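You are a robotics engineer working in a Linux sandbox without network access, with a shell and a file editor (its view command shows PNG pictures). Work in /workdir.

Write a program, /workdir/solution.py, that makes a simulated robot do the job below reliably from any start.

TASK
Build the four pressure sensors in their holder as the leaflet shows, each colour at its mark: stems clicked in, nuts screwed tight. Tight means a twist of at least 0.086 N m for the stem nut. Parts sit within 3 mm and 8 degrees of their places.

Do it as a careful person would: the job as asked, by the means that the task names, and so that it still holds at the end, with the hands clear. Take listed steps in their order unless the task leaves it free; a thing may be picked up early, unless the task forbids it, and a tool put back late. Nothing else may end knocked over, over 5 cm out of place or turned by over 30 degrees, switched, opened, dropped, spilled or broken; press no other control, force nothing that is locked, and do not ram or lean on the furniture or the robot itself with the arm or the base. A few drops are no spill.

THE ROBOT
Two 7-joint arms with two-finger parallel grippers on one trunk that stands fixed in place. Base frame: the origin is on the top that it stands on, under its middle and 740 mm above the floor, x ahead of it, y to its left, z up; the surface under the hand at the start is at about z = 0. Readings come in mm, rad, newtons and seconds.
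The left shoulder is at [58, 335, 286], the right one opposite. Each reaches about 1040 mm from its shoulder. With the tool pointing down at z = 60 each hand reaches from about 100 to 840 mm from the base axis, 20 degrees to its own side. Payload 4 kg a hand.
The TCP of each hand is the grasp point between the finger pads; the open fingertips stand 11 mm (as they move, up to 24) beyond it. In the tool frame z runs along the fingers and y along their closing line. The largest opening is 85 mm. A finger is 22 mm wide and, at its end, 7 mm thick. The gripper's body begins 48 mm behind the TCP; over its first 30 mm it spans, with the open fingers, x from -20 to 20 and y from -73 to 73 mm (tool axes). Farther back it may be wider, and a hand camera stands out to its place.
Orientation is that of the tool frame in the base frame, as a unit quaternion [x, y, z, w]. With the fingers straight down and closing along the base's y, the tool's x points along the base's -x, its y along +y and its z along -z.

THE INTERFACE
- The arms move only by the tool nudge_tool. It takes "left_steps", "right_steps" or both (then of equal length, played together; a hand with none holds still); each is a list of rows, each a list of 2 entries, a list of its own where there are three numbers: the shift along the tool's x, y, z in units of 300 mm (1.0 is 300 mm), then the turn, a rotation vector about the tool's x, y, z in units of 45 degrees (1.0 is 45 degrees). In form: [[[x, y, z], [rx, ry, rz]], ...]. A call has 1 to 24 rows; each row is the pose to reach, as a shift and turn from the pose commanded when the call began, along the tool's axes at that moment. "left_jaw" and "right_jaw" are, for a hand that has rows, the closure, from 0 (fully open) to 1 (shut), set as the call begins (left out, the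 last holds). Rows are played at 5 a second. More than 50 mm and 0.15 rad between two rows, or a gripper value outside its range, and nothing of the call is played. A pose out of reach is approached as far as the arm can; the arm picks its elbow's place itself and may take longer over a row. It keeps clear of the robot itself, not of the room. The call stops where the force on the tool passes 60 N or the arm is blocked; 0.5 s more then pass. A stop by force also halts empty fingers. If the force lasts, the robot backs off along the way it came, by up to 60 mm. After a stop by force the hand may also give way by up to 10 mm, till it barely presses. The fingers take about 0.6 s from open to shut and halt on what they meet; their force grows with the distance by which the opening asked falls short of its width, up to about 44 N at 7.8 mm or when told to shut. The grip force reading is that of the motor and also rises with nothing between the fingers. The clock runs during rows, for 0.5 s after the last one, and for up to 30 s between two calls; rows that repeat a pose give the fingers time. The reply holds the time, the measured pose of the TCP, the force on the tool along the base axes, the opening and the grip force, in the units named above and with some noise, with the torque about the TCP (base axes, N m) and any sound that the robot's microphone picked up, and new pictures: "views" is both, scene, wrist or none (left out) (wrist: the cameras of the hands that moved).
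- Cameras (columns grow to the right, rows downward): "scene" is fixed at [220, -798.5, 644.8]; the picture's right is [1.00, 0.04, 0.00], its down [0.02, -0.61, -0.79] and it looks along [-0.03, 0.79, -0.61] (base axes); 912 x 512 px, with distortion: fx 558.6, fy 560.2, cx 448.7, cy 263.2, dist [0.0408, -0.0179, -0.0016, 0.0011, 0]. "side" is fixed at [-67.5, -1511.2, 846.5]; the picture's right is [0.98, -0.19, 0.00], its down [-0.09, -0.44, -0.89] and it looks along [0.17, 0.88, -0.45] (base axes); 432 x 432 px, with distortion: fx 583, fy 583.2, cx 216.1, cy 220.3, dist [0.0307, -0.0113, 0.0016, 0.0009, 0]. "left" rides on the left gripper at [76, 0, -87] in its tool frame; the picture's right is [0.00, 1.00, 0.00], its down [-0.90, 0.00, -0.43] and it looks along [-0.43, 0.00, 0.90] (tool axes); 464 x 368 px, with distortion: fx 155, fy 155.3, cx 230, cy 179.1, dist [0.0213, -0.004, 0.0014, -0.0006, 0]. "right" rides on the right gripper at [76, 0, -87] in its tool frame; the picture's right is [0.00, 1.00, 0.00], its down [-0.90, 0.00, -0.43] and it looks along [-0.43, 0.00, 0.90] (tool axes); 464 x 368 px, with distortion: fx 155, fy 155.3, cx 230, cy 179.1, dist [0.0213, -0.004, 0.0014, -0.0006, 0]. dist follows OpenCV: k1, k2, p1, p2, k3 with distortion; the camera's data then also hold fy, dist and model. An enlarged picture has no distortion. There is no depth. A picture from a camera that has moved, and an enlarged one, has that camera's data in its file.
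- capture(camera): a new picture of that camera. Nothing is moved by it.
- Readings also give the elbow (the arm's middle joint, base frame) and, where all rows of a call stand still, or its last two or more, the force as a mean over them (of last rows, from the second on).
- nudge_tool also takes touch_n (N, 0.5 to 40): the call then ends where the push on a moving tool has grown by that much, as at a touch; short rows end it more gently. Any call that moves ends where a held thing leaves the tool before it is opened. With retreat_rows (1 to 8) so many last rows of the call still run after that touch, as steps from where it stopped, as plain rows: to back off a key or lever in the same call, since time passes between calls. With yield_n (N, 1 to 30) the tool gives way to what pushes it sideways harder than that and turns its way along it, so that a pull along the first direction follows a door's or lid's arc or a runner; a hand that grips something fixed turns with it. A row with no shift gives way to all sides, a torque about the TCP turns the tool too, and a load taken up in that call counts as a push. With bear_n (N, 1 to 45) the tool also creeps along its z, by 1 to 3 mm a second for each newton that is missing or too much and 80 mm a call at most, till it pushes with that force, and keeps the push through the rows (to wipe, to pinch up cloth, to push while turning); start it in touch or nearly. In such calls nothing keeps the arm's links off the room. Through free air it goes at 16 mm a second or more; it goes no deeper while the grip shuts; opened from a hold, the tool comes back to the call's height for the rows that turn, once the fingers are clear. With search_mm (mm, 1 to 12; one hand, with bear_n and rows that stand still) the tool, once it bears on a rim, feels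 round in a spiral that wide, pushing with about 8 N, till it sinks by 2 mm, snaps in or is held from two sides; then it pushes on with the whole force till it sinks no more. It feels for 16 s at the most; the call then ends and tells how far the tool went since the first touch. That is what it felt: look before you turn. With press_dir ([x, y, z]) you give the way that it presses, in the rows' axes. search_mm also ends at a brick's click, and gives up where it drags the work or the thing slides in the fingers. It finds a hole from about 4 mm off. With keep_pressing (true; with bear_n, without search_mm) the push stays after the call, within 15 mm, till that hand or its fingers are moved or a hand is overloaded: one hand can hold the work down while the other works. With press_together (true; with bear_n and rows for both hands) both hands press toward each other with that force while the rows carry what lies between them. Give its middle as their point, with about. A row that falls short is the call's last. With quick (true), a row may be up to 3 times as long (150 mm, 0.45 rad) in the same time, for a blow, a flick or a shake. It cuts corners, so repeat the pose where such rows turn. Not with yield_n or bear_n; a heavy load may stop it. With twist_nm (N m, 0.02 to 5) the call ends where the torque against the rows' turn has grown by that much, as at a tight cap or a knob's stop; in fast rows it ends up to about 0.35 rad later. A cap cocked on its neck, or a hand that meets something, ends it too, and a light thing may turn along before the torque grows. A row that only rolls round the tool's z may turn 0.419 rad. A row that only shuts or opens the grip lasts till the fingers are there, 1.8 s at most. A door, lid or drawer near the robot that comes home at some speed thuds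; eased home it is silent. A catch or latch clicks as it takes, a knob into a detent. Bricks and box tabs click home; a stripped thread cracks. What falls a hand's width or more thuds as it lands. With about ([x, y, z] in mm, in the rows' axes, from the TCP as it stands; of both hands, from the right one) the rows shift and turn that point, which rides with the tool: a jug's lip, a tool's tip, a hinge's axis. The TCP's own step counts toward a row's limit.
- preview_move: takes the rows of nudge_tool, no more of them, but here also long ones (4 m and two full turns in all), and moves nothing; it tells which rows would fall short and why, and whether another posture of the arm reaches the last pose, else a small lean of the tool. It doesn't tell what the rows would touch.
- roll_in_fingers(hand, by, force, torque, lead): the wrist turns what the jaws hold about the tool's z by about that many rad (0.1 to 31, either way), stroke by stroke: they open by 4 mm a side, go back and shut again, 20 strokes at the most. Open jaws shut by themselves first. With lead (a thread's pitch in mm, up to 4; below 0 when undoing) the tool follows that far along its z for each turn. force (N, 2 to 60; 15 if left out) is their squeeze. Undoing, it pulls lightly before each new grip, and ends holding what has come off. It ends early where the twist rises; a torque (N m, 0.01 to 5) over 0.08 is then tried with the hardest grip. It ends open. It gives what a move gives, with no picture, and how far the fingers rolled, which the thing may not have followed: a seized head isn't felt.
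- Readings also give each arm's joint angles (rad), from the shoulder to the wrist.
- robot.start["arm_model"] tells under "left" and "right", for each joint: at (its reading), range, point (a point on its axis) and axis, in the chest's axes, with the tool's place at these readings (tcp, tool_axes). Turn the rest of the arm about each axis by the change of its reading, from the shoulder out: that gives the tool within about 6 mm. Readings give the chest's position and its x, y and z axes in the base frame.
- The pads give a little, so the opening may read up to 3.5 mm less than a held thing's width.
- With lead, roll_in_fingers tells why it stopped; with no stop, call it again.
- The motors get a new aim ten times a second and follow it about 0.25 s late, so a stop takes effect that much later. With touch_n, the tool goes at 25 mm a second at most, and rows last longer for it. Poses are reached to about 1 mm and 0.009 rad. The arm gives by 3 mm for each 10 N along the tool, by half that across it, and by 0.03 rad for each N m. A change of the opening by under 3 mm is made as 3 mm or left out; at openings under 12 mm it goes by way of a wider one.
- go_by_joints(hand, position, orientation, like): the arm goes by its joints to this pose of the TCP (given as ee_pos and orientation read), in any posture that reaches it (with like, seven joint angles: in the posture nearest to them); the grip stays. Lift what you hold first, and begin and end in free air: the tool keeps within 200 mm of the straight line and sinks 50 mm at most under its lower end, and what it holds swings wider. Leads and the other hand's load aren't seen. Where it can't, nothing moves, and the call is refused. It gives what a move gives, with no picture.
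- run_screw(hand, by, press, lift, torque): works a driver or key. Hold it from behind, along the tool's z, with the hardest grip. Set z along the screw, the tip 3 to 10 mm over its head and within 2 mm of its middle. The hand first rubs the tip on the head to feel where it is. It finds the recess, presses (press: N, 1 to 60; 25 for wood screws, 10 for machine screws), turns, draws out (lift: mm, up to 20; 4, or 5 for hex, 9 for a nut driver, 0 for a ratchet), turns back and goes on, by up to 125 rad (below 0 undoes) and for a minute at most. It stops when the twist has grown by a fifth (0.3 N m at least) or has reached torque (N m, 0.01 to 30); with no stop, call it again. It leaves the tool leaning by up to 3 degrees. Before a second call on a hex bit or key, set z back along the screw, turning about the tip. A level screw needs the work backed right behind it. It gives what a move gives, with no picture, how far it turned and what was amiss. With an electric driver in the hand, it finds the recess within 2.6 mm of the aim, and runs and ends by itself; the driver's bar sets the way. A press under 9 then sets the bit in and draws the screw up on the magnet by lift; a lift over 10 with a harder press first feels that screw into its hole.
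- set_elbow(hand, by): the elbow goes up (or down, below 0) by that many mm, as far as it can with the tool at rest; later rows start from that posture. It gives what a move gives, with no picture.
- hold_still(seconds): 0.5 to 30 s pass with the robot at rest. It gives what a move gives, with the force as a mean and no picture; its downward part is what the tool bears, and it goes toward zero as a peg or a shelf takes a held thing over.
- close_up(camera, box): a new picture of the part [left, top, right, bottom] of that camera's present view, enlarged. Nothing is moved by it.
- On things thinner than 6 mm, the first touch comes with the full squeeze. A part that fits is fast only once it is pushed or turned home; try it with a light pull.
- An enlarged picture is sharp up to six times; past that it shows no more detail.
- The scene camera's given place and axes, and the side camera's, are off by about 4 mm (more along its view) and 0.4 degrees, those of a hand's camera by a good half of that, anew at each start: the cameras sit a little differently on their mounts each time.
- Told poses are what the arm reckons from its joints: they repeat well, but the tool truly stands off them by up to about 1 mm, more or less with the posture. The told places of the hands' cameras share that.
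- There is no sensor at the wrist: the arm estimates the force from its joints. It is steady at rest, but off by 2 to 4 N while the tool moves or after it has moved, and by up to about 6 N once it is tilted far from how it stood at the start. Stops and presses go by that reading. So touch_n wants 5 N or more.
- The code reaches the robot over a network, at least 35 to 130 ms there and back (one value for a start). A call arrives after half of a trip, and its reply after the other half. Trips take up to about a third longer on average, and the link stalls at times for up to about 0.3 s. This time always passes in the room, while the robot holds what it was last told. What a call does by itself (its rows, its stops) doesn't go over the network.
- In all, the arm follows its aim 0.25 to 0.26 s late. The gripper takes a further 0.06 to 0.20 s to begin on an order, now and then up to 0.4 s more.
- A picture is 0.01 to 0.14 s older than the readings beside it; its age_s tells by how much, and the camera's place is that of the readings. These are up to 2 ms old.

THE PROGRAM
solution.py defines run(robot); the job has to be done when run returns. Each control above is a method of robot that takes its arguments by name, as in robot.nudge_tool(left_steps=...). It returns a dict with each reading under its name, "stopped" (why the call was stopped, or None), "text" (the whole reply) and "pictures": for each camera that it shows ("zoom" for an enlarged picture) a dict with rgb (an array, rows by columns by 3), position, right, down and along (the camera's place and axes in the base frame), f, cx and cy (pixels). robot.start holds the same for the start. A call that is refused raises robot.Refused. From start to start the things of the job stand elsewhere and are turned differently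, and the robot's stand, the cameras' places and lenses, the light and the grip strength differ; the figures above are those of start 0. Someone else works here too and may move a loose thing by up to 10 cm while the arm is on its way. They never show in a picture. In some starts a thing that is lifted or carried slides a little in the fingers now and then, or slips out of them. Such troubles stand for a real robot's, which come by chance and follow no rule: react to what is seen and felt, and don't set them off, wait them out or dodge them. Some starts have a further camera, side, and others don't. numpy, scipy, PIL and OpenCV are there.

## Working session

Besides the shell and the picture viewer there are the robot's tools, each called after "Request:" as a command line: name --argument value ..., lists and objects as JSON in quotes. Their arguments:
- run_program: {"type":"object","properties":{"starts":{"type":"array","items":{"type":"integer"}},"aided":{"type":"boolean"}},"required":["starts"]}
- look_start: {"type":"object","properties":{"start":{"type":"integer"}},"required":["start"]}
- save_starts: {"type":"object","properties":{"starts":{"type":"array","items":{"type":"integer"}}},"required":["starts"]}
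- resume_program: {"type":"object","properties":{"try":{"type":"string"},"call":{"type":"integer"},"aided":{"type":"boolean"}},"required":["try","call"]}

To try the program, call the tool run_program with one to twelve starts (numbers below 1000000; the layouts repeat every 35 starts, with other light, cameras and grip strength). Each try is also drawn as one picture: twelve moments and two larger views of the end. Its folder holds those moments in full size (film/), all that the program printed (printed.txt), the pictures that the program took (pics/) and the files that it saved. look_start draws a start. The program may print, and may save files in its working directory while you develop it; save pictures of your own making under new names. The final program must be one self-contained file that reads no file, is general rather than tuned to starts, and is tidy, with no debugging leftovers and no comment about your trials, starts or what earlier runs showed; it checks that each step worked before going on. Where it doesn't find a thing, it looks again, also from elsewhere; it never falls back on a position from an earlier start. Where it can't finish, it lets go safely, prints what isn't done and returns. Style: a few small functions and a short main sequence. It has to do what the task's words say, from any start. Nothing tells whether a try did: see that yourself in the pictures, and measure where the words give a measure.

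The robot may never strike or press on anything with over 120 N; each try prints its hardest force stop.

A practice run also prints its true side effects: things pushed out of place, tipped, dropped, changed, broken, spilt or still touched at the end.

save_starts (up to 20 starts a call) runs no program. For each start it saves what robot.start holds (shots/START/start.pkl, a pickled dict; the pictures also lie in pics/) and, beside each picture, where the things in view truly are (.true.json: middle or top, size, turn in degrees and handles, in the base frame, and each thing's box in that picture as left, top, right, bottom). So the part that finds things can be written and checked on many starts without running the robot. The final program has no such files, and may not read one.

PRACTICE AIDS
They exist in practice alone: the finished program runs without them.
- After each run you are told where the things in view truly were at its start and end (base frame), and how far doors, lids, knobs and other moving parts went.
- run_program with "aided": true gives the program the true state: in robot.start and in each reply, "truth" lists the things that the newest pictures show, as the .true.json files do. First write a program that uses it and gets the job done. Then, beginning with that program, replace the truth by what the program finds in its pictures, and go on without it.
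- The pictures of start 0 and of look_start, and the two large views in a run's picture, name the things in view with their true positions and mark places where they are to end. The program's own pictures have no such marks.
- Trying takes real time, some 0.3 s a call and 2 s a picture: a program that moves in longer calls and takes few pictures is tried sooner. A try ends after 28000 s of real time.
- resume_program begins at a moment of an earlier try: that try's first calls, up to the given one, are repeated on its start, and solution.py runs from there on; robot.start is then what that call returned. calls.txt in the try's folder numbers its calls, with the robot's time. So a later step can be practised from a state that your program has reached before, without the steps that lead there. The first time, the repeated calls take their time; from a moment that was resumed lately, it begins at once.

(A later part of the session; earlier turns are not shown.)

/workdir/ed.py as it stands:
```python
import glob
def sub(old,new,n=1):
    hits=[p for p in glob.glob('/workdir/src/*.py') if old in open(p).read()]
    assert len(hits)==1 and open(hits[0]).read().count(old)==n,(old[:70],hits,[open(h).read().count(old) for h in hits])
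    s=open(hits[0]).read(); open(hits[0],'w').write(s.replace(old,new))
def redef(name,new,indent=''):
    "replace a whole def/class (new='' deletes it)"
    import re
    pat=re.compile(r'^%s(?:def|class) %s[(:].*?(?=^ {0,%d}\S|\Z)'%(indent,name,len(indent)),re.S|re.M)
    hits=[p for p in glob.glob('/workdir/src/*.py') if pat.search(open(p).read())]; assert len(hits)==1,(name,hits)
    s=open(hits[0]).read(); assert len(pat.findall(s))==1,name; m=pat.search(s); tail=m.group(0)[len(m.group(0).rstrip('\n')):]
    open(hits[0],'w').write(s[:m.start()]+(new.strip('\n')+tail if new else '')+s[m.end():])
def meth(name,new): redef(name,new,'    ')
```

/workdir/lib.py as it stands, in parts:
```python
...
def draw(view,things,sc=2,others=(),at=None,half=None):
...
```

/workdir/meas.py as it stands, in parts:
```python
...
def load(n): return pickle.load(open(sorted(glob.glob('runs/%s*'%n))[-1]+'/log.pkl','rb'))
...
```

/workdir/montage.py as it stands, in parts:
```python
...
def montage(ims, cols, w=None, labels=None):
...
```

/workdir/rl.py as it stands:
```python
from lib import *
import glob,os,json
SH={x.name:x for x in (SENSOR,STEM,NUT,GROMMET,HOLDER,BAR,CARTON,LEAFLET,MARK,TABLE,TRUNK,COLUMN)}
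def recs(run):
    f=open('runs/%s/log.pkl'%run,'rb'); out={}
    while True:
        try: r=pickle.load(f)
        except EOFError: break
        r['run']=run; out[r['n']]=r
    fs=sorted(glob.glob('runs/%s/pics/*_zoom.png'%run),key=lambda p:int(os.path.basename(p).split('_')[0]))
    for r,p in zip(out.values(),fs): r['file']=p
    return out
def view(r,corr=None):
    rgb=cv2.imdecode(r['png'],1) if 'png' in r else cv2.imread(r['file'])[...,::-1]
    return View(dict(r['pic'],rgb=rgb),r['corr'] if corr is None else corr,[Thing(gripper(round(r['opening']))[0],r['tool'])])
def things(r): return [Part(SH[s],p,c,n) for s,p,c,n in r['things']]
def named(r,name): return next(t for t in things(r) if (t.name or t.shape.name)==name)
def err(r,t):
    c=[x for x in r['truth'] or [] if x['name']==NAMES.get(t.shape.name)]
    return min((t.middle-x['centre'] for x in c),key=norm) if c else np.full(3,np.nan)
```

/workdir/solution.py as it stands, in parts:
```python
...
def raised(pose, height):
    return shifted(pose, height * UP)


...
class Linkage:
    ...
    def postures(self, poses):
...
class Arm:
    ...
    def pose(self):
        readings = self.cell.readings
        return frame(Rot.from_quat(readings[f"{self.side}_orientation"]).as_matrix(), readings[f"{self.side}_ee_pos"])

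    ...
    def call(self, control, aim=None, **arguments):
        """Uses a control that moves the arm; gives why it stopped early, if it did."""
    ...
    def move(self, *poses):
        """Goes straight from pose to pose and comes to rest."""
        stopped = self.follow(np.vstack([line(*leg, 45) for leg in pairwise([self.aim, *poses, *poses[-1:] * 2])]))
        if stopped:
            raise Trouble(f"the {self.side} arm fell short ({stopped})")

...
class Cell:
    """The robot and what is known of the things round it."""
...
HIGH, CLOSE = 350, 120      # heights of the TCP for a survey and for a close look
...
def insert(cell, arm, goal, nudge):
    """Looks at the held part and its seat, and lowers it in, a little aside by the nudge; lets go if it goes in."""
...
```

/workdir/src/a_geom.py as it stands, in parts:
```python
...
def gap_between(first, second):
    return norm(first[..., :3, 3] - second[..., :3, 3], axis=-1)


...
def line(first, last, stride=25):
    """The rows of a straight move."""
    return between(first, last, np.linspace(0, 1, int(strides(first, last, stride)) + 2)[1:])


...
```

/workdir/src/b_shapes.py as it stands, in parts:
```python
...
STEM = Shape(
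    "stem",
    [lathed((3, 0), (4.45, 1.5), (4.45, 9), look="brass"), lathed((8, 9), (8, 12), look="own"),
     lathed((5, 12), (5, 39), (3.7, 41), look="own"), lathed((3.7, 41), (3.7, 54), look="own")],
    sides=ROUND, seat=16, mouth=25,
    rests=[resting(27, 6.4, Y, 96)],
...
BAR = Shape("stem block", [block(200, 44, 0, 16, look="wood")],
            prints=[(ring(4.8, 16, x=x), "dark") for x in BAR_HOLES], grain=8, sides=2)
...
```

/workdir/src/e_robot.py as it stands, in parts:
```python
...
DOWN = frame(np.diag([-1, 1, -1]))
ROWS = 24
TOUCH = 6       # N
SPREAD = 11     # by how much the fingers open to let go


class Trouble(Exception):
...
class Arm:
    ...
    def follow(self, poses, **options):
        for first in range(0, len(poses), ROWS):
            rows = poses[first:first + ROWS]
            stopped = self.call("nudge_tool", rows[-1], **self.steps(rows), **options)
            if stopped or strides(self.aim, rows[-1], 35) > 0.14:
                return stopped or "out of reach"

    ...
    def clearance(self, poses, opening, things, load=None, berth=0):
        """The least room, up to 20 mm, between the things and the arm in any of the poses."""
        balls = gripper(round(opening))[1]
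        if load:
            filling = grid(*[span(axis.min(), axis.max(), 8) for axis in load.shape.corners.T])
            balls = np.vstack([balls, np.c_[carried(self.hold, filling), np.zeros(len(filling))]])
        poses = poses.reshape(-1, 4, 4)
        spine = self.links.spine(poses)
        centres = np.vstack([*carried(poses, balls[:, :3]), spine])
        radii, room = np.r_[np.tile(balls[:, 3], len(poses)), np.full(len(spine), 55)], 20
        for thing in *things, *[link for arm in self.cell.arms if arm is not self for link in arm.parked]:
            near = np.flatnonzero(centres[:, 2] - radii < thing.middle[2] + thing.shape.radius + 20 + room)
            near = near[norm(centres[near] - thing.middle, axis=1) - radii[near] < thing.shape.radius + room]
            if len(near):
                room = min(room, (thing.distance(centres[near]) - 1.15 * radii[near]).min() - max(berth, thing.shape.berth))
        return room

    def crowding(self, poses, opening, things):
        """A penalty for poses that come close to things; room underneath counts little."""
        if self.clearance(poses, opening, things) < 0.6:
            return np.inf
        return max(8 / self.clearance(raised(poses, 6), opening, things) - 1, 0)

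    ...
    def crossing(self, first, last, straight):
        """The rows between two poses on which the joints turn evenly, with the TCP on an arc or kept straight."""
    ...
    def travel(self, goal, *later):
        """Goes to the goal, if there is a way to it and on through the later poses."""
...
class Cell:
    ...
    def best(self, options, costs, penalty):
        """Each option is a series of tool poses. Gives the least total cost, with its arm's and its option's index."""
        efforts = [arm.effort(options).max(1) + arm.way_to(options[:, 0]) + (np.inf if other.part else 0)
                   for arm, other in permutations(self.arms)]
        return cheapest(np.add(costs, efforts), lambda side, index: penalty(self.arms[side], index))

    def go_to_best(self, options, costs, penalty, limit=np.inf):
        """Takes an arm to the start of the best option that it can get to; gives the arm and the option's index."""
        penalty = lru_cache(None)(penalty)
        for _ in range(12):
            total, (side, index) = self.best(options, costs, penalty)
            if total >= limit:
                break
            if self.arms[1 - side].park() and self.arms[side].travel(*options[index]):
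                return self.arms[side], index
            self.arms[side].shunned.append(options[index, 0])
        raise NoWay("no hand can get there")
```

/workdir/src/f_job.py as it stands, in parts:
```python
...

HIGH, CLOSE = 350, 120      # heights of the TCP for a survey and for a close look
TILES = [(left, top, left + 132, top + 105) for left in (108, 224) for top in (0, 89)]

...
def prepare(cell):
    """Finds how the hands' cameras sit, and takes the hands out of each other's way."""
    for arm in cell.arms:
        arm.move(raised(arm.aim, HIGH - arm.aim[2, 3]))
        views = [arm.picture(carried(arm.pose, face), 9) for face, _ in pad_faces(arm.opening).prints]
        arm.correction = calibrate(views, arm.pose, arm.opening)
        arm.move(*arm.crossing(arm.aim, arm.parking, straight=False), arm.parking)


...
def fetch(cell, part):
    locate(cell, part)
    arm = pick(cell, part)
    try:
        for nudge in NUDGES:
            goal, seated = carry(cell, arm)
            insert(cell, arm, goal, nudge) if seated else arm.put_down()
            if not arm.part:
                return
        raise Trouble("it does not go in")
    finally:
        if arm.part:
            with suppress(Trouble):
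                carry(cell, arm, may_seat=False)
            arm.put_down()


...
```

```bash
cd /workdir && ./tb 020_start9 "joint 1, 7" 22 3 1 260; ./tb 020_start9 "no way to put" 2 22 1 220 | grep -v preview
```

```text
 299 371.3 . preview right hand would fall short: row 18, 19, 20, 21, 22, 23, 24 (row 18: joint 1 at its end (1 is at the shoulder); short by 5.0 mm and 0.035 rad; another posture of the arm reaches the last pose)
 300 371.3 . preview right hand would fall short: row 13, 14, 15, 16, 17 (row 13: joint 1 at its end (1 is at the shoulder); short by 32.0 mm and 0.035 rad; another posture of the arm reaches the last pose)
 301 371.3 . preview right hand would fall short: row 16, 17, 18, 19, 20, 21 (row 16: joint 1 at its end (1 is at the shoulder); short by 31.0 mm and 0.035 rad; another posture of the arm reaches the last pose)
 302 371.3 . preview right hand would fall short: row 17, 18, 19, 20, 21, 22, 23, 24 (row 17: joint 1 at its end (1 is at the shoulder); short by 20.0 mm and 0.017 rad; another posture of the arm reaches the last pose)
 303 371.3 . preview right hand would fall short: row 13, 14, 15, 16, 17 (row 13: joint 1 at its end (1 is at the shoulder); short by 40.0 mm and 0.122 rad; another posture of the arm reaches the last pose)
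 304 371.3 . preview right hand would fall short: row 16, 17, 18, 19, 20, 21 (row 16: joint 1 at its end (1 is at the shoulder); short by 40.0 mm and 0.105 rad; another posture of the arm reaches the last pose)
 305 371.3 . preview right hand would fall short: row 17, 18, 19, 20, 21, 22, 23, 24 (row 17: joint 1 at its end (1 is at the shoulder); short by 28.0 mm and 0.07 rad; another posture of the arm reaches the last pose)
 306 371.3 . preview right hand would fall short: row 19, 20, 21, 22, 23, 24 (row 19: joint 1 at its end (1 is at the shoulder); short by 20.0 mm and 0.122 rad; another posture of the arm reaches the last pose)
 307 371.3 . preview right hand would fall short: row 19, 20, 21, 22, 23, 24 (row 19: joint 1 at its end (1 is at the shoulder); short by 34.0 mm and 0.192 rad; another posture of the arm reaches the last pose)
 308 371.3 . preview right hand would fall short: row 18, 19, 20, 21, 22, 23, 24 (row 18: joint 1 at its end (1 is at the shoulder); short by 21.0 mm and 0.122 rad; another posture of the arm reaches the last pose)
 309 371.3 . preview right hand would fall short: row 13, 14, 15, 16, 17 (row 13: joint 1 at its end (1 is at the shoulder); short by 32.0 mm and 0.035 rad; another posture of the arm reaches the last pose)
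 310 371.3 . preview right hand would fall short: row 16, 17, 18, 19, 20, 21 (row 16: joint 1 at its end (1 is at the shoulder); short by 31.0 mm and 0.035 rad; another posture of the arm reaches the last pose)
 311 371.3 . preview right hand would fall short: row 17, 18, 19, 20, 21, 22, 23, 24 (row 17: joint 1 at its end (1 is at the shoulder); short by 20.0 mm and 0.017 rad; another posture of the arm reaches the last pose)
 312 371.3 . preview right hand would fall short: row 13, 14, 15, 16, 17 (row 13: joint 1 at its end (1 is at the shoulder); short by 40.0 mm and 0.122 rad; another posture of the arm reaches the last pose)
 313 371.3 . preview right hand would fall short: row 16, 17, 18, 19, 20, 21 (row 16: joint 1 at its end (1 is at the shoulder); short by 40.0 mm and 0.105 rad; another posture of the arm reaches the last pose)
 314 371.3 . preview right hand would fall short: row 17, 18, 19, 20, 21, 22, 23, 24 (row 17: joint 1 at its end (1 is at the shoulder); short by 28.0 mm and 0.07 rad; another posture of the arm reaches the last pose)
 315 371.3 . preview right hand would fall short: row 18, 19, 20, 21, 22, 23, 24 (row 18: joint 1 at its end (1 is at the shoulder); short by 8.0 mm and 0.035 rad; another posture of the arm reaches the last pose)
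 316 371.3 . preview right hand would fall short: row 19, 20, 21, 22, 23, 24 (row 19: joint 1 at its end (1 is at the shoulder); short by 27.0 mm and 0.122 rad; another posture of the arm reaches the last pose)
 317 371.3 . preview right hand would fall short: row 18, 19, 20, 21, 22, 23, 24 (row 18: joint 1 at its end (1 is at the shoulder); short by 15.0 mm and 0.07 rad; another posture of the arm reaches the last pose)
 318 371.3 . preview right hand would fall short: row 19, 20, 21, 22, 23, 24 (row 19: joint 1 at its end (1 is at the shoulder); short by 25.0 mm and 0.175 rad; another posture of the arm reaches the last pose)
 319 371.3 . preview right hand would fall short: row 19, 20, 21, 22, 23, 24 (row 19: joint 1 at its end (1 is at the shoulder); short by 18.0 mm and 0.122 rad; another posture of the arm reaches the last pose)
 320 371.3 . preview right hand would fall short: row 18, 19, 20, 21, 22, 23, 24 (row 18: joint 1 at its end (1 is at the shoulder); short by 5.0 mm and 0.035 rad; another posture of the arm reaches the last pose)
 321 371.3 . preview right hand would fall short: row 13, 14, 15, 16, 17, 18, 19 (row 13: joint 1, 7 at its end (1 is at the shoulder); short by 8.0 mm and 0.035 rad; another posture of the arm reaches the last pose)
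 322 371.3 . preview right hand would fall short: row 16, 17, 18, 19, 20, 21, 22 (row 16: joint 1, 7 at its end (1 is at the shoulder); short by 16.0 mm and 0.052 rad; another posture of the arm reaches the last pose)
 323 371.3 . preview right hand would fall short: row 18, 19, 20, 21, 22, 23, 24 (row 18: joint 1, 7 at its end (1 is at the shoulder); short by 69.0 mm and 0.244 rad; another posture of the arm reaches the last pose)
 324 371.3 . preview right hand would fall short: row 13, 14, 15, 16, 17 (row 13: joint 1 at its end (1 is at the shoulder); short by 37.0 mm and 0.07 rad; another posture of the arm reaches the last pose)
 362 371.3 TROUBLE there is no way to put it down
 362 371.3 > carry 
 364 391.5 . nudge r 24 [477. -397.8 41.6] F [1.1 1.5 0.6] Tz 0.31 o54.0 g43 
 365 392.3 . nudge r 1 [477.2 -398.1 41.9] F [1.6 1.9 1.4] Tz 0.24 o54.0 g43 
 366 394.5 . set_e r 0 {by: 300} [477.4 -398.2 41.8] F [0.7 0.5 -0.3] Tz -0.22 o54.0 g43 
 366 394.5 < carry [466.6 -423.3 9.2],False cpu4.3
 366 394.5 tilt 1 q [2.68 -0.68 2.79 1.96 0.45 0.56 2.22]
 367 397.8 . nudge r 24 {touch_n: 6} [478. -398. 22.1] F [0. 2.1 1.6] Tz 0.12 o54.0 g43 TOUCH13
 368 399.2 . nudge r 3 {right_jaw: 0.24} [478. -398. 22.] F [0.1 1.6 0.8] Tz 0.13 o65.2 g0 
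 368 399.2 > build_in green sensors stem
 368 399.2 > inspect green sensors stem
 370 403.8 . nudge r 17 [366.3 -264.3 119.7] F [0.5 -0.2 0. ] Tz -0.26 o65.2 g0 
 371 405.2 . set_e r 0 {by: 300} [366.4 -264.2 119.7] F [0.5 1.2 0.9] Tz 0.06 o65.2 g0 
 373 406.7 . nudge r 4 [431.2 -302.7 119.5] F [1. 0.8 -0.9] Tz 0.05 o65.2 g0 
 374 406.7 < track stem block 0.47 [369.6 -370.5 8. ] ax[-0. 1. 0.] 
 374 406.7 < track blue sensor 0.85 [379.4 -185.3 16.5] ax[1. -0. 0.] ERR[0.4 0.7 -0.5] 
 374 406.7 < find_part green sensors stem 0.93,[406.8 -263.6 17.2] [422.3 -241.6 14.4] ax[0.57 0.81 -0.1 ] ERR[0.3 0.4 1.4] 
 374 406.7 < settle green sensors stem [406.4 -264.4 12.8] [421.8 -242.3 12.9] ax[0.57 0.82 0. ] ERR[-0.2 -0.3 -0.1] 
 374 406.7 < inspect green sensors stem True cpu1.0
 374 406.7 > pick green sensors stem
 374 406.7 > reach_for green sensors stem
 376 411.8 . nudge r 14 [534.4 -327.6 365.8] F [0.6 0.9 -0.5] Tz 0.13 o65.2 g0 
 377 413.2 . set_e r 0 {by: 300} [534.4 -327.6 366. ] F [0.6 1.7 -0.4] Tz 0.07 o65.2 g0 
```

```bash
cd /workdir && ./lg 020_start9 255 292 170 | grep -v -E "preview|track|settle|find_part"; grep -h " q \[" runs/019*/log.txt runs/020*/log.txt | sed 's/.*q \[//; s/\]//' | awk '{ if ($3>0.8||$3<-0.8||$2<0.3) print }' | head -20; grep " q \[" runs/020_start9/log.txt | awk '{print $1}' | tr '\n' ' ' | cut -c1-100; ./lg 020_start9 376 460 120 | grep " q "
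```

```text
 255 316.6 . set_e l 0 {'by': 300} [375.2 4.9 81.8] F [0.6 -0.9 1.4] Tz 0.42 o9.6 g44 
 255 316.6 < carry [379.7 25.1 16. ],True 
 255 316.6 tilt 60 q [1.24 1.2 0.17 1.06 0.46 1.74 -2.55]
 255 316.6 > insert 
 256 316.6 prior [380.5 25.4 72.6] ax[0.01 0. 1. ] ERR[-0.5 -0.6 -1.4]
 257 318.0 . nudge l 3 [374.1 4.8 65.3] F [-0.9 -1. 1.6] Tz 0.26 o9.6 g44 
 258 320.6 . nudge l 10 {'touch_n': 6} [374.5 4.1 51.7] F [-1.4 -1.4 7.3] Tz 0.32 o9.6 g44 
 259 322.5 . nudge l 3 {'left_jaw': 0.76} [374.5 4. 51.8] F [-0.7 -1.4 0.9] Tz 0.32 o20.4 g0 
 259 322.5 > press red sensor's stem
 259 322.5 > stand_over red sensor's stem
 261 328.0 . nudge l 24 [530.9 335.8 364.4] F [-1.5 -0.1 -0.6] Tz 0.05 o20.4 g0 
 262 328.8 . nudge l 1 [532.5 334.7 366.2] F [-1.9 0.1 -0.8] Tz -0.06 o20.4 g0 
 267 332.7 . nudge l 15 [379.2 25.5 109.1] F [1.4 1.1 0.1] Tz 0.09 o20.4 g0 
 268 333.9 . set_e l 0 {'by': 300} [379.2 25.5 109.4] F [0.2 2. -0.3] Tz 0.02 o20.4 g0 
 269 335.5 . nudge l 3 {'left_jaw': 1.0} [379.3 25.5 109.3] F [0.3 2.1 -0.3] Tz 0.01 o0.0 g33 
 271 336.8 . nudge l 3 [379.8 26.2 100.7] F [-0.2 -0.5 0.3] Tz 0.04 o0.0 g32 
 271 336.8 < stand_over red sensor's stem left,[379.8 25.5 94. ] 
 271 336.8 tilt 0 q [0.53 0.6 -0.33 1.81 0.26 0.77 -0.21]
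 272 338.7 . nudge l 8 {'touch_n': 6} [380. 25.4 95.3] F [0.6 -0.6 1. ] Tz 0.05 o0.0 g33 TOUCH6
 273 341.1 . nudge l 12 {'touch_n': 22} [380.1 25.5 94. ] F [-0.8 1.1 1.5] Tz -0.12 o0.0 g34 heard: snap | TOUCH9
 274 342.3 . nudge l 3 [379.2 26. 119. ] F [-0.1 0.9 0.2] Tz -0.06 o0.0 g33 
 274 342.3 > build_in yellow sensor's stem
 274 342.3 > inspect yellow sensor's stem
 276 346.1 . nudge l 15 [531.2 333.7 367.3] F [-0.5 1. -0.2] Tz 0.01 o0.0 g33 
 278 350.0 . nudge r 16 [430.8 -408.2 120.3] F [3.1 1.9 -0.8] Tz 0.23 o85.2 g0 
 279 351.2 . set_e r 0 {'by': 300} [431. -408.3 120.4] F [2.6 1.8 -1.1] Tz 0.35 o85.2 g0 
 281 352.7 . nudge r 4 [357.6 -427.1 119.7] F [1.2 0.4 -0.3] Tz 0.15 o85.2 g0 
 282 352.7 < inspect yellow sensor's stem True 
 282 352.7 > pick yellow sensor's stem
 282 352.7 > reach_for yellow sensor's stem
 284 360.5 . nudge r 15 [409.3 -463.9 59.8] F [-0.2 0.5 -0.5] Tz 0.31 o85.2 g0 
 285 362.1 . set_e r 0 {'by': 300} [409.4 -463.9 59.9] F [1.1 0.4 -2.3] Tz 0.06 o85.2 g0 
 286 363.5 . nudge r 3 {'right_jaw': 0.25} [409.3 -463.9 59.9] F [1.1 0.5 -2.3] Tz 0.05 o64.4 g0 
 286 363.5 < reach_for yellow sensor's stem right,[-15.7 3.2 26. ],54.40 cpu3.7
 286 363.5 tilt 1 q [2.49 -0.58 2.83 2.07 0.33 0.56 0.1 ]
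 288 364.8 . nudge r 3 [409.3 -463.9 60. ] F [1.4 0.2 -1.5] Tz -0.04 o64.4 g0 
 289 369.7 . nudge r 21 {'touch_n': 6} [409.3 -464.3 21.8] F [0. 0.9 1.1] Tz 0.20 o64.0 g0 
 290 371.3 . nudge r 3 {'right_jaw': 0.47} [409.3 -464.2 22.1] F [0.4 0.1 1.4] Tz 0.04 o54.0 g43 
 290 371.3 < pick yellow sensor's stem right cpu3.8
 290 371.3 > carry 
 2.49 -0.46  2.94  2.1   0.16  0.6  -2.16
 3.06 -0.73  2.14  2.    0.82  0.88 -2.7 
 3.06 -0.73  2.12  1.99  0.81  0.9  -2.68
 2.66 -0.61  2.76  2.08  0.35  0.78 -0.18
 3.06 -0.75  2.23  2.26  0.64  0.56 -1.8 
 3.01 -0.54  2.39  2.11  0.58  0.7  -0.48
 2.93 -0.45  2.57  2.19  0.44  0.61 -0.41
 0.96  1.19 -1.    1.04  0.95  1.33 -0.24
 2.19 -0.5   2.76  2.24  0.41  0.47 -2.71
 3.   -0.49  2.4   2.09  0.49  0.74 -2.76
 3.05 -0.52  2.45  2.12  0.53  0.68 -2.  
 3.04 -0.53  2.44  2.11  0.54  0.69  0.89
 2.49 -0.58  2.83  2.07  0.33  0.56  0.1 
 2.68 -0.68  2.79  1.96  0.45  0.56  2.22
 2.71 -0.56  2.71  2.16  0.47  0.51 -0.48
 3.06 -1.05  1.8   2.36  1.32  1.06 -1.62
 3.04 -0.92  2.72  1.59  0.81  1.32  0.36
 3.02 -0.87  2.62  1.92  1.19  1.13  0.36
 3.05 -0.65  2.24  2.03  0.7   0.81 -0.18
 2.97 -0.74  2.62  1.77  0.51  0.77 -0.36
114 121 130 141 147 157 168 174 183 211 218 227 247 255 271 286 366 382 389 401 417 496 510 553 561 
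 382 423.4 tilt 45 q [0.53 1.11 -0.29 1.12 -0.64 0.99 1.9 ]
 389 438.2 tilt 45 q [0.65 0.95 0.25 1.44 -1. 1.3 -0.69]
 401 456.0 tilt 0 q [1.07 0.76 0.21 1.43 -0.18 0.97 -0.55]
 417 485.9 tilt 0 q [2.71 -0.56 2.71 2.16 0.47 0.51 -0.48]
```

```bash
cd /workdir && for r in runs/019* runs/020*; do echo -n "$r: "; grep " q \[" $r/log.txt | sed 's/tilt.*q \[//; s/\]//' | awk '{ if ($4<0) {n++; if(!f) f=$1} } END {print n+0, "first", f}'; done; ./lg 020_start9 1 100 110 | grep -E " r [0-9]"; python3 -c "
import pickle
for s in range(35):
    d=pickle.load(open('shots/%d/start.pkl'%s,'rb'))
    if min(d['left_joint angles'][1],d['right_joint angles'][1])<0.2: print(s,d['left_joint angles'],d['right_joint angles'])
"
```

```text
runs/019_start1: 0 first 
runs/019_start10: 11 first 295
runs/019_start26: 0 first 
runs/019_start5: 0 first 
runs/020_start0: 0 first 
runs/020_start13: 0 first 
runs/020_start2: 0 first 
runs/020_start22: 0 first 
runs/020_start23: 0 first 
runs/020_start3: 0 first 
runs/020_start4: 0 first 
runs/020_start9: 15 first 286
 8 10.4 . nudge r 3 [434.8 -326.9 349.8] F [1.3 1.9 -0.3] Tz -0.03 o85.2 g0 
 11 16.2 . nudge r 24 [526.9 -327.1 364.3] F [-0.3 1.4 0.6] Tz -0.08 o85.2 g0 
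 12 17.8 . nudge r 5 [534. -327. 365.7] F [0.7 0.3 0.1] Tz -0.03 o85.2 g0 
 33 38.3 . nudge r 23 [416.2 24.6 350.8] F [2. 1.5 -0.1] Tz 0.15 o85.2 g0 
 34 39.6 . set_e r 0 {'by': 300} [416.1 24.6 351. ] F [2.2 2. 1.1] Tz 0.06 o85.2 g0 
 47 46.1 . nudge r 23 [534.9 -327.8 364.8] F [0. 1.5 0.2] Tz -0.04 o85.2 g0 
 48 47.5 . set_e r 0 {'by': 300} [534.9 -327.2 365.2] F [0.8 0.9 -1.4] Tz 0.18 o85.2 g0 
9 [0.367, 0.482, -0.36, 1.461, 0.173, 1.229, 2.398] [2.143, -0.716, 1.375, 1.667, 0.7, 1.625, 2.356]
10 [0.176, 0.731, -0.616, 1.044, 0.4, 1.47, 2.438] [1.981, -0.656, 1.312, 1.67, 0.634, 1.646, 2.463]
18 [0.414, 0.508, -0.351, 1.386, 0.176, 1.278, 2.367] [1.899, -0.719, 1.253, 1.796, 0.679, 1.604, 2.431]
25 [0.901, 0.391, 0.143, 1.534, -0.058, 1.22, 2.393] [-0.012, 0.106, 0.513, 1.709, -0.054, 1.339, -2.608]
29 [0.623, 0.817, -0.157, 0.548, 0.117, 1.78, 2.435] [-0.148, 0.086, 0.471, 1.651, -0.038, 1.415, -2.517]
```

```bash
cd /workdir && cat > dev/probe.py <<'E'

def run(robot):
    cell = Cell(robot)
    for arm in cell.arms:
        arm.move(raised(arm.aim, HIGH - arm.aim[2, 3]))
    for arm in cell.arms:
        like = np.insert(arm.links.postures(arm.parking), 2, 0)
        print(arm.side, np.round(cell.readings[arm.side + '_joint angles'], 2), like.round(2), arm.pose[:3, 3])
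        try:
            print(arm.call("go_by_joints", hand=arm.side, position=arm.parking[:3, 3].tolist(), orientation=Rot.from_matrix(arm.parking[:3, :3]).as_quat().tolist(), like=like.tolist()), np.round(cell.readings[arm.side + '_joint angles'], 2), cell.readings['time_s'])
        except Trouble as e: print(e)
E
cat src/*.py dev/probe.py > solution.py
```

```text
(no output)
```

Request:
run_program --starts '[9,10,18,25]' --aided true

```text
start 9: the program ran to its end; ended at 18 s after 6 calls; force stops 0; side effects: none; picture: runs/021_start9/film.png
truly, at the start (base frame, mm): wheel sensor middle [186.0, 114.0, 9.0], turned -115.0 degrees; rubber grommet middle [90.0, 70.0, 5.0], turned -62.0 degrees; wheel sensor middle [343.0, 368.0, 9.0], turned 103.0 degrees; rubber grommet middle [519.0, -230.0, 5.0], turned -134.0 degrees; wheel sensor middle [378.0, 122.0, 9.0], turned -144.0 degrees; rubber grommet middle [323.0, 132.0, 5.0], turned -144.0 degrees; wheel sensor middle [345.0, 289.0, 9.0], turned -177.0 degrees; rubber grommet middle [308.0, -422.0, 5.0], turned -128.0 degrees; sensor stem middle [418.0, -406.0, 6.0], turned -134.0 degrees; stem nut middle [294.0, -308.0, 11.0], turned -138.0 degrees; sensor stem middle [407.0, -464.0, 6.0], turned -150.0 degrees; stem nut middle [219.0, -344.0, 11.0], turned -150.0 degrees; sensor stem middle [422.0, -242.0, 13.0], turned 143.0 degrees; stem nut middle [262.0, -363.0, 11.0], turned -62.0 degrees; sensor stem middle [405.0, -345.0, 6.0], turned 14.0 degrees; stem nut middle [300.0, -238.0, 11.0], turned 74.0 degrees
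truly, at the end (base frame, mm): wheel sensor middle [186.0, 114.0, 9.0], turned -115.0 degrees; rubber grommet middle [90.0, 70.0, 5.0], turned -62.0 degrees; wheel sensor middle [343.0, 368.0, 9.0], turned 103.0 degrees; rubber grommet middle [519.0, -230.0, 5.0], turned -134.0 degrees; wheel sensor middle [378.0, 122.0, 9.0], turned -144.0 degrees; rubber grommet middle [323.0, 132.0, 5.0], turned -144.0 degrees; wheel sensor middle [345.0, 289.0, 9.0], turned -177.0 degrees; rubber grommet middle [308.0, -422.0, 5.0], turned -128.0 degrees; sensor stem middle [418.0, -406.0, 6.0], turned -134.0 degrees; stem nut middle [294.0, -308.0, 11.0], turned -138.0 degrees; sensor stem middle [407.0, -464.0, 6.0], turned -150.0 degrees; stem nut middle [219.0, -344.0, 11.0], turned -150.0 degrees; sensor stem middle [422.0, -242.0, 13.0], turned 143.0 degrees; stem nut middle [262.0, -363.0, 11.0], turned -62.0 degrees; sensor stem middle [405.0, -345.0, 6.0], turned 14.0 degrees; stem nut middle [300.0, -238.0, 11.0], turned 74.0 degrees
left [ 0.37  0.43 -0.38  1.2   0.16  1.54  2.42] [0.   0.38 0.   1.2  0.   1.57 0.  ] [455.6  60.1 350. ]
 [ 0.01  0.39  0.04  1.19 -0.02  1.57  0.03] 10.7
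right [ 2.15 -0.69  1.35  1.58  0.67  1.7   2.39] [0.   0.38 0.   1.2  0.   1.57 0.  ] [ 434.7 -326.6  350.1]
 [ 0.    0.39 -0.    1.18  0.    1.57 -0.01] 18.3

start 10: the program ran to its end; ended at 19 s after 6 calls; force stops 0; side effects: none; picture: runs/021_start10/film.png
truly, at the start (base frame, mm): wheel sensor middle [205.0, 92.0, 9.0], turned -89.0 degrees; rubber grommet middle [362.0, 93.0, 5.0], turned -154.0 degrees; wheel sensor middle [349.0, 208.0, 9.0], turned -175.0 degrees; rubber grommet middle [450.0, -60.0, 5.0], turned -99.0 degrees; wheel sensor middle [447.0, 47.0, 9.0], turned -1.0 degrees; rubber grommet middle [292.0, -318.0, 5.0], turned 48.0 degrees; wheel sensor middle [482.0, 191.0, 9.0], turned -113.0 degrees; rubber grommet middle [217.0, -279.0, 5.0], turned -96.0 degrees; sensor stem middle [336.0, -426.0, 6.0], turned -154.0 degrees; stem nut middle [307.0, -398.0, 11.0], turned -173.0 degrees; sensor stem middle [386.0, -480.0, 34.0], turned -95.0 degrees; stem nut middle [195.0, -458.0, 11.0], turned -29.0 degrees; sensor stem middle [292.0, -233.0, 6.0], turned 2.0 degrees; stem nut middle [330.0, -510.0, 11.0], turned -19.0 degrees; sensor stem middle [358.0, -384.0, 6.0], turned -161.0 degrees; stem nut middle [120.0, -254.0, 11.0], turned 134.0 degrees
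truly, at the end (base frame, mm): wheel sensor middle [205.0, 92.0, 9.0], turned -89.0 degrees; rubber grommet middle [362.0, 93.0, 5.0], turned -154.0 degrees; wheel sensor middle [349.0, 208.0, 9.0], turned -175.0 degrees; rubber grommet middle [450.0, -60.0, 5.0], turned -99.0 degrees; wheel sensor middle [447.0, 47.0, 9.0], turned -1.0 degrees; rubber grommet middle [292.0, -318.0, 5.0], turned 48.0 degrees; wheel sensor middle [482.0, 191.0, 9.0], turned -113.0 degrees; rubber grommet middle [217.0, -279.0, 5.0], turned -96.0 degrees; sensor stem middle [336.0, -426.0, 6.0], turned -154.0 degrees; stem nut middle [307.0, -398.0, 11.0], turned -173.0 degrees; sensor stem middle [386.0, -480.0, 34.0], turned -95.0 degrees; stem nut middle [195.0, -458.0, 11.0], turned -29.0 degrees; sensor stem middle [292.0, -233.0, 6.0], turned 2.0 degrees; stem nut middle [330.0, -510.0, 11.0], turned -19.0 degrees; sensor stem middle [358.0, -384.0, 6.0], turned -161.0 degrees; stem nut middle [120.0, -254.0, 11.0], turned 134.0 degrees
left [ 0.23  0.72 -0.61  0.78  0.39  1.73  2.49] [0.   0.38 0.   1.2  0.   1.57 0.  ] [570.7  79.9 349.6]
 [ 0.01  0.38  0.04  1.19 -0.01  1.57  0.03] 10.6
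right [ 1.98 -0.65  1.31  1.65  0.63  1.67  2.47] [0.   0.38 0.   1.2  0.   1.57 0.  ] [ 410.9 -356.1  349.7]
 [ 0.    0.39  0.    1.18  0.    1.57 -0.  ] 18.5

start 18: the program ran to its end; ended at 19 s after 6 calls; force stops 0; side effects: none; picture: runs/021_start18/film.png
truly, at the start (base frame, mm): wheel sensor middle [163.0, -7.0, 9.0], turned -36.0 degrees; rubber grommet middle [378.0, 273.0, 5.0], turned -90.0 degrees; wheel sensor middle [268.0, 181.0, 9.0], turned -139.0 degrees; rubber grommet middle [232.0, -84.0, 5.0], turned 102.0 degrees; wheel sensor middle [290.0, 66.0, 9.0], turned -109.0 degrees; rubber grommet middle [248.0, -226.0, 5.0], turned -158.0 degrees; wheel sensor middle [480.0, 170.0, 9.0], turned -81.0 degrees; rubber grommet middle [168.0, -91.0, 5.0], turned -92.0 degrees; sensor stem middle [334.0, -486.0, 6.0], turned 12.0 degrees; stem nut middle [167.0, -279.0, 11.0], turned 96.0 degrees; sensor stem middle [462.0, -501.0, 6.0], turned 4.0 degrees; stem nut middle [297.0, -458.0, 11.0], turned 81.0 degrees; sensor stem middle [368.0, -294.0, 13.0], turned 133.0 degrees; stem nut middle [199.0, -465.0, 11.0], turned -14.0 degrees; sensor stem middle [393.0, -370.0, 6.0], turned -156.0 degrees; stem nut middle [300.0, -259.0, 11.0], turned -37.0 degrees
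truly, at the end (base frame, mm): rubber grommet middle [378.0, 273.0, 5.0], turned -90.0 degrees; wheel sensor middle [268.0, 181.0, 9.0], turned -139.0 degrees; rubber grommet middle [232.0, -84.0, 5.0], turned 102.0 degrees; wheel sensor middle [290.0, 66.0, 9.0], turned -109.0 degrees; rubber grommet middle [248.0, -226.0, 5.0], turned -158.0 degrees; wheel sensor middle [480.0, 170.0, 9.0], turned -81.0 degrees; rubber grommet middle [168.0, -91.0, 5.0], turned -92.0 degrees; sensor stem middle [334.0, -486.0, 6.0], turned 12.0 degrees; stem nut middle [167.0, -279.0, 11.0], turned 96.0 degrees; sensor stem middle [462.0, -501.0, 6.0], turned 4.0 degrees; stem nut middle [297.0, -458.0, 11.0], turned 81.0 degrees; sensor stem middle [368.0, -294.0, 13.0], turned 133.0 degrees; stem nut middle [199.0, -465.0, 11.0], turned -14.0 degrees; sensor stem middle [393.0, -370.0, 6.0], turned -156.0 degrees; stem nut middle [300.0, -259.0, 11.0], turned -37.0 degrees; leaflet middle [609.0, -105.0, 133.0], turned -90.0 degrees
left [ 0.42  0.47 -0.37  1.14  0.16  1.56  2.39] [0.   0.38 0.   1.2  0.   1.57 0.  ] [458.1  37.7 349.7]
 [ 0.    0.38  0.02  1.19 -0.01  1.57  0.02] 10.7
right [ 1.89 -0.68  1.21  1.69  0.64  1.7   2.47] [0.   0.38 0.   1.2  0.   1.57 0.  ] [ 391.  -375.9  350.1]
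 [ 0.02  0.39  0.03  1.18 -0.01  1.57  0.01] 18.6

start 25: the program ran to its end; ended at 19 s after 6 calls; force stops 0; side effects: none; picture: runs/021_start25/film.png
truly, at the start (base frame, mm): wheel sensor middle [193.0, -39.0, 9.0], turned 28.0 degrees; rubber grommet middle [345.0, 145.0, 5.0], turned -136.0 degrees; wheel sensor middle [168.0, 120.0, 9.0], turned -178.0 degrees; rubber grommet middle [311.0, 75.0, 5.0], turned 78.0 degrees; wheel sensor middle [419.0, 157.0, 9.0], turned 90.0 degrees; rubber grommet middle [70.0, -29.0, 5.0], turned -90.0 degrees; wheel sensor middle [183.0, 198.0, 9.0], turned -98.0 degrees; rubber grommet middle [91.0, -222.0, 5.0], turned 147.0 degrees; sensor stem middle [342.0, -491.0, 6.0], turned -48.0 degrees; stem nut middle [201.0, -337.0, 11.0], turned -12.0 degrees; sensor stem middle [262.0, -565.0, 6.0], turned -52.0 degrees; stem nut middle [162.0, -419.0, 11.0], turned -103.0 degrees; sensor stem middle [242.0, -282.0, 14.0], turned -175.0 degrees; stem nut middle [194.0, -486.0, 11.0], turned 1.0 degrees; sensor stem middle [290.0, -438.0, 34.0], turned -81.0 degrees; stem nut middle [142.0, -293.0, 11.0], turned 137.0 degrees
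truly, at the end (base frame, mm): wheel sensor middle [193.0, -39.0, 9.0], turned 28.0 degrees; rubber grommet middle [345.0, 145.0, 5.0], turned -136.0 degrees; wheel sensor middle [168.0, 120.0, 9.0], turned -178.0 degrees; rubber grommet middle [311.0, 75.0, 5.0], turned 78.0 degrees; wheel sensor middle [419.0, 157.0, 9.0], turned 90.0 degrees; rubber grommet middle [70.0, -29.0, 5.0], turned -90.0 degrees; wheel sensor middle [183.0, 198.0, 9.0], turned -98.0 degrees; rubber grommet middle [91.0, -222.0, 5.0], turned 147.0 degrees; sensor stem middle [342.0, -491.0, 6.0], turned -48.0 degrees; stem nut middle [201.0, -337.0, 11.0], turned -12.0 degrees; sensor stem middle [262.0, -565.0, 6.0], turned -52.0 degrees; stem nut middle [162.0, -419.0, 11.0], turned -103.0 degrees; sensor stem middle [242.0, -282.0, 14.0], turned -175.0 degrees; stem nut middle [194.0, -486.0, 11.0], turned 1.0 degrees; sensor stem middle [290.0, -438.0, 34.0], turned -81.0 degrees; stem nut middle [142.0, -293.0, 11.0], turned 137.0 degrees
left [ 0.88  0.34  0.12  1.3  -0.04  1.5   2.38] [0.   0.38 0.   1.2  0.   1.57 0.  ] [376.2   1.6 349.9]
 [-0.01  0.39  0.01  1.18 -0.01  1.57  0.02] 10.6
right [-0.01  0.09  0.51  1.63 -0.05  1.43 -2.62] [0.   0.38 0.   1.2  0.   1.57 0.  ] [ 374.7 -486.8  349.8]
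 [-0.02  0.38 -0.    1.2   0.    1.57  0.01] 19.0
```

```bash
cd /workdir && python3 - <<'E'
from ed import *
meth('park','''
    def go_home(self):
        """Goes by its joints into the parking posture, which has the elbow on top."""
        self.call("go_by_joints", hand=self.side, position=self.parking[:3, 3].tolist(),
                  orientation=Rot.from_matrix(self.parking[:3, :3]).as_quat().tolist(),
                  like=np.insert(self.links.postures(self.parking), 2, 0).tolist())

    def rise(self):
        self.follow(line(self.aim, raised(self.aim, HIGH - self.aim[2, 3])))

    def park(self):
        if gap_between(self.pose, self.parking) > 15 and not self.travel(self.parking):
            self.rise()
            self.go_home()
''')
sub('''        for _ in range(12):
            total, (side, index) = self.best(options, costs, penalty)
            if total >= limit:
                break
            if self.arms[1 - side].park() and self.arms[side].travel(*options[index]):
''','''        for attempt in range(12):
            total, (side, index) = self.best(options, costs, penalty)
            if total >= limit:
                break
            self.arms[1 - side].park()
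            if attempt == 4:
                self.arms[side].park()
            if self.arms[side].travel(*options[index]):
''')
sub('''HIGH, CLOSE = 350, 120      # heights of the TCP for a survey and for a close look
''','')
sub('''ROWS = 24
TOUCH = 6       # N
SPREAD = 11     # by how much the fingers open to let go
''','''ROWS = 24
TOUCH = 6                   # N
SPREAD = 11                 # by how much the fingers open to let go
HIGH, CLOSE = 350, 120      # heights of the TCP for a survey and for a close look
''')
sub('''        arm.move(*arm.crossing(arm.aim, arm.parking, straight=False), arm.parking)
''','''        with suppress(Trouble):
            arm.go_home()
''')
sub("- max(berth, thing.shape.berth))","- (berth or thing.shape.berth))")
sub('''        if self.clearance(poses, opening, things) < 0.6:
''','''        if self.clearance(poses, opening, things) < 0.6 or self.clearance(raised(poses, 60), opening, []) < -5:
''')
E
cat > tmp/a.py <<'E'
from fake import *
from rl import *
ims=[]
for run,name in ('020_start13',"green sensor's stem"),('020_start2',"yellow sensor's stem"):
    R=recs(run); ns=[n for n,r in R.items() if r['fn'] and r['fn'][-1]=='inspect:'+name]; print(ns[:8])
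    for n in ns[:2]: ims.append(draw(view(R[n]),[t for t in things(R[min(k for k in R if k>ns[1])]) if t.shape in (STEM,BAR)],1))
cv2.imwrite('tmp/m.png',montage(ims,2))
E
python3 - < tmp/a.py
```

```text
[279, 281, 316, 318, 321, 323, 326, 328]
[299, 301]
```

View /workdir/tmp/m.png

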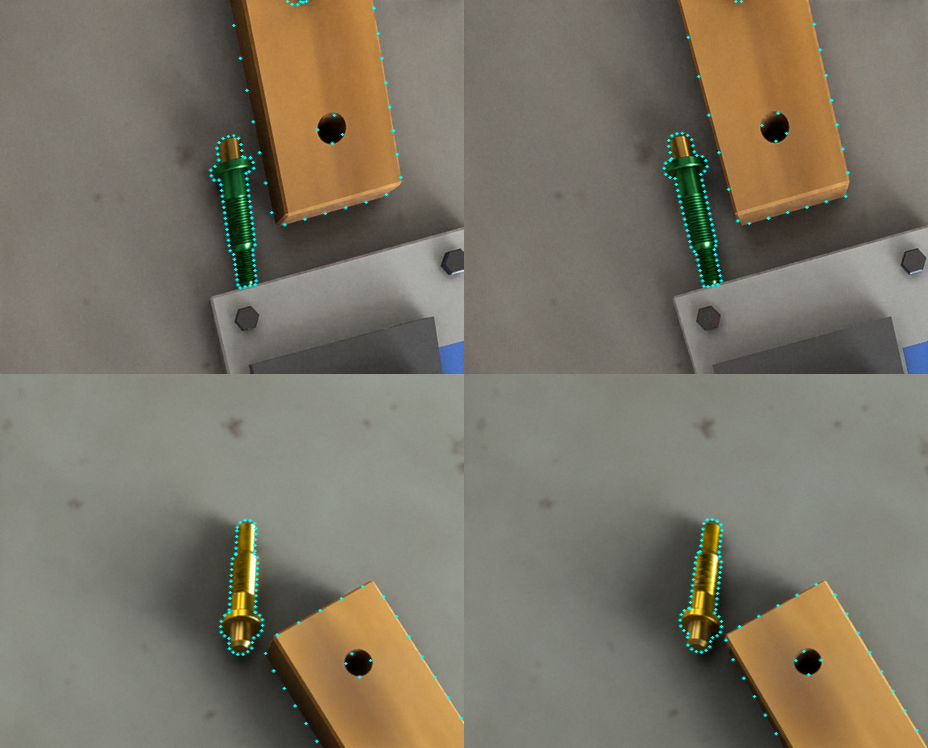

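```bash
cd /workdir && for r in runs/019* runs/020*; do echo $r; grep -E "touch_n': (22|40)" $r/log.txt | sed -e 's/stopped in row \([0-9]*\) ([a-z]* hand): the force on the tool changed.*/TOUCH\1/; s/  */ /g; s/Tz.* g[0-9]*//; s/. nudge//; s/{.touch_n.: //' | cut -c1-100 | head -7; done
```

```text
runs/019_start1
 294 436.0  l 11 22} [380.3 -14.7 93.4] F [-1.5 1.1 0.3]  heard: snap | TOUCH9
 330 514.1  l 11 22} [379.2 -85.9 93.8] F [-1.7 0.3 0.4]  heard: snap | TOUCH9
 360 566.0  r 12 22} [381.5 126.2 93.9] F [ 0.6 -0.7 0.6]  heard: snap | TOUCH11
 390 620.0  r 12 22} [380.8 56.8 94. ] F [ 0.3 -0.3 1. ]  heard: snap | TOUCH9
runs/019_start10
 314 374.3  r 12 22} [379.6 -94.1 94.1] F [0.2 1.4 1.6]  heard: snap | TOUCH7
 435 533.6  l 11 22} [381.7 -28.5 94.1] F [-0.9 1.3 1.3]  heard: snap | TOUCH9
 471 589.0  r 12 22} [ 382.2 -163.7 95.2] F [0.4 0.9 4.2]  TOUCH7
 472 591.9  r 12 40} [ 381.7 -163.9 94. ] F [0.4 1.1 3.8]  heard: snap | TOUCH12
 537 691.7  r 12 22} [ 380.4 -235.8 93.9] F [1.1 0.5 2.7]  heard: snap | TOUCH7
runs/019_start26
 221 306.2  r 11 22} [380.9 25.1 93.3] F [-2.8 0.3 -1.1]  heard: snap | TOUCH9
 256 369.9  l 12 22} [378.1 -44. 94.3] F [-0.4 1.1 0.1]  heard: snap | TOUCH9
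 303 442.1  r 11 22} [ 380.1 -186.6 93.7] F [-2.9 0.4 -0.8]  heard: snap | TOUCH6
 333 492.5  l 12 22} [ 380.4 -119.1 94.5] F [-0.8 0.1 -1.3]  heard: snap | TOUCH10
runs/019_start5
 227 314.5  r 12 22} [382.7 179.6 95.2] F [-1. -1.5 -0.1]  TOUCH12
 228 317.5  r 12 40} [382.9 179.3 93.8] F [-2.4 -4. 25.2]  heard: snap
 263 379.8  r 12 22} [379.7 106.9 93.7] F [-1.1 -0.2 -0.3]  heard: snap | TOUCH10
 294 428.7  r 12 22} [383.9 39.8 95.4] F [-1.9 -1.7 2.3]  TOUCH10
 295 431.6  r 12 40} [383.1 39.4 93.6] F [-3.8 -3.7 33.6]  heard: snap
 322 467.9  r 12 22} [380.9 -34.7 94. ] F [0.7 0.7 0. ]  heard: snap | TOUCH9
runs/020_start0
 249 353.8  l 12 22} [332.2 53.1 94.3] F [-0.7 0.5 -1.2]  heard: snap | TOUCH8
 281 406.1  l 12 22} [333.4 -17.4 94.1] F [-1.1 1.2 0.8]  heard: snap | TOUCH9
 397 548.3  l 12 22} [329.7 125.4 94.2] F [ 0.7 0.4 -0.5]  heard: snap | TOUCH7
 425 590.6  l 12 22} [333.1 -88.2 95.7] F [-0.6 1.3 3.2]  TOUCH10
 426 593.6  l 12 40} [332.8 -87.9 94.1] F [-1.9 4.8 33.8]  heard: snap
runs/020_start13
 240 318.1  l 11 22} [377.7 24.1 93.8] F [-1.3 2.7 1.2]  heard: snap | TOUCH8
 274 373.8  l 11 22} [380.3 -48.9 93.7] F [-0.5 2. -1. ]  heard: snap | TOUCH10
 311 436.3  r 11 22} [ 381.4 -187.2 93.7] F [ 1.1 -0.2 -2.4]  heard: snap | TOUCH7
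runs/020_start2
 293 430.2  r 12 22} [424. 31.1 94.1] F [0.3 1.1 0.9]  heard: snap | TOUCH10
 335 502.1  r 12 22} [566.3 32. 94.4] F [1.4 1.4 0.7]  heard: snap | TOUCH12
runs/020_start22
 268 397.1  l 12 22} [382. 32. 93.8] F [ 0.1 -0.9 3.4]  heard: snap | TOUCH10
 318 482.9  r 12 22} [380.8 176.6 94.3] F [0.7 0.5 0.2]  heard: snap | TOUCH11
 348 533.1  r 12 22} [379.4 105.6 94.2] F [0.1 0.7 0.5]  heard: snap | TOUCH10
 400 626.1  r 12 22} [381.1 -35. 94. ] F [0.1 0.5 0.5]  heard: snap | TOUCH9
runs/020_start23
runs/020_start3
 237 327.9  l 11 22} [379.5 23.9 93.7] F [ 1.7 -2.3 2.2]  heard: snap | TOUCH8
 289 423.0  l 11 22} [ 381.2 -117.2 93.5] F [ 0.6 -1.3 1.1]  heard: snap | TOUCH10
 338 511.3  r 12 22} [381.2 -45.8 93.7] F [0.2 0.8 2.7]  heard: snap | TOUCH8
 388 599.1  l 11 22} [ 380.3 -187.1 93.6] F [ 0.9 -0.2 1.8]  heard: snap | TOUCH10
runs/020_start4
 239 325.4  r 12 22} [382.9 78. 95.5] F [-0.4 1. 0.8]  TOUCH10
 240 328.4  r 12 40} [384.5 78.7 94.3] F [-1.4 -0.4 29.1]  
 269 373.4  r 12 22} [378.6 5.2 93.9] F [0. 1.5 0.7]  heard: snap | TOUCH9
 314 462.1  r 12 22} [382.2 78.2 95.4] F [1. 0.6 1.5]  TOUCH10
 315 465.1  r 12 40} [382.6 79. 93.7] F [-2. 0.5 30.5]  heard: snap
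runs/020_start9
 273 341.1  l 12 22} [380.1 25.5 94. ] F [-0.8 1.1 1.5]  heard: snap | TOUCH9
 403 460.6  l 12 22} [ 380.7 -119. 95.6] F [-2.7 2.4 2.8]  TOUCH10
 404 463.6  l 12 40} [ 382. -119.4 94.2] F [-3.4 3.6 31.7]  
 563 585.0  r 11 22} [ 379.7 -114.5 93.8] F [1.7 1.6 0.5]  heard: snap | TOUCH7
 630 703.4  l 11 22} [383.2 -47. 95.4] F [0.7 0.9 4.3]  TOUCH9
 631 706.4  l 12 40} [383.3 -47.5 93.8] F [-2.3 3.6 32.4]  heard: snap
 660 754.1  l 12 22} [ 378.5 -187.6 94. ] F [0.4 0.9 0.9]  heard: snap | TOUCH11
```

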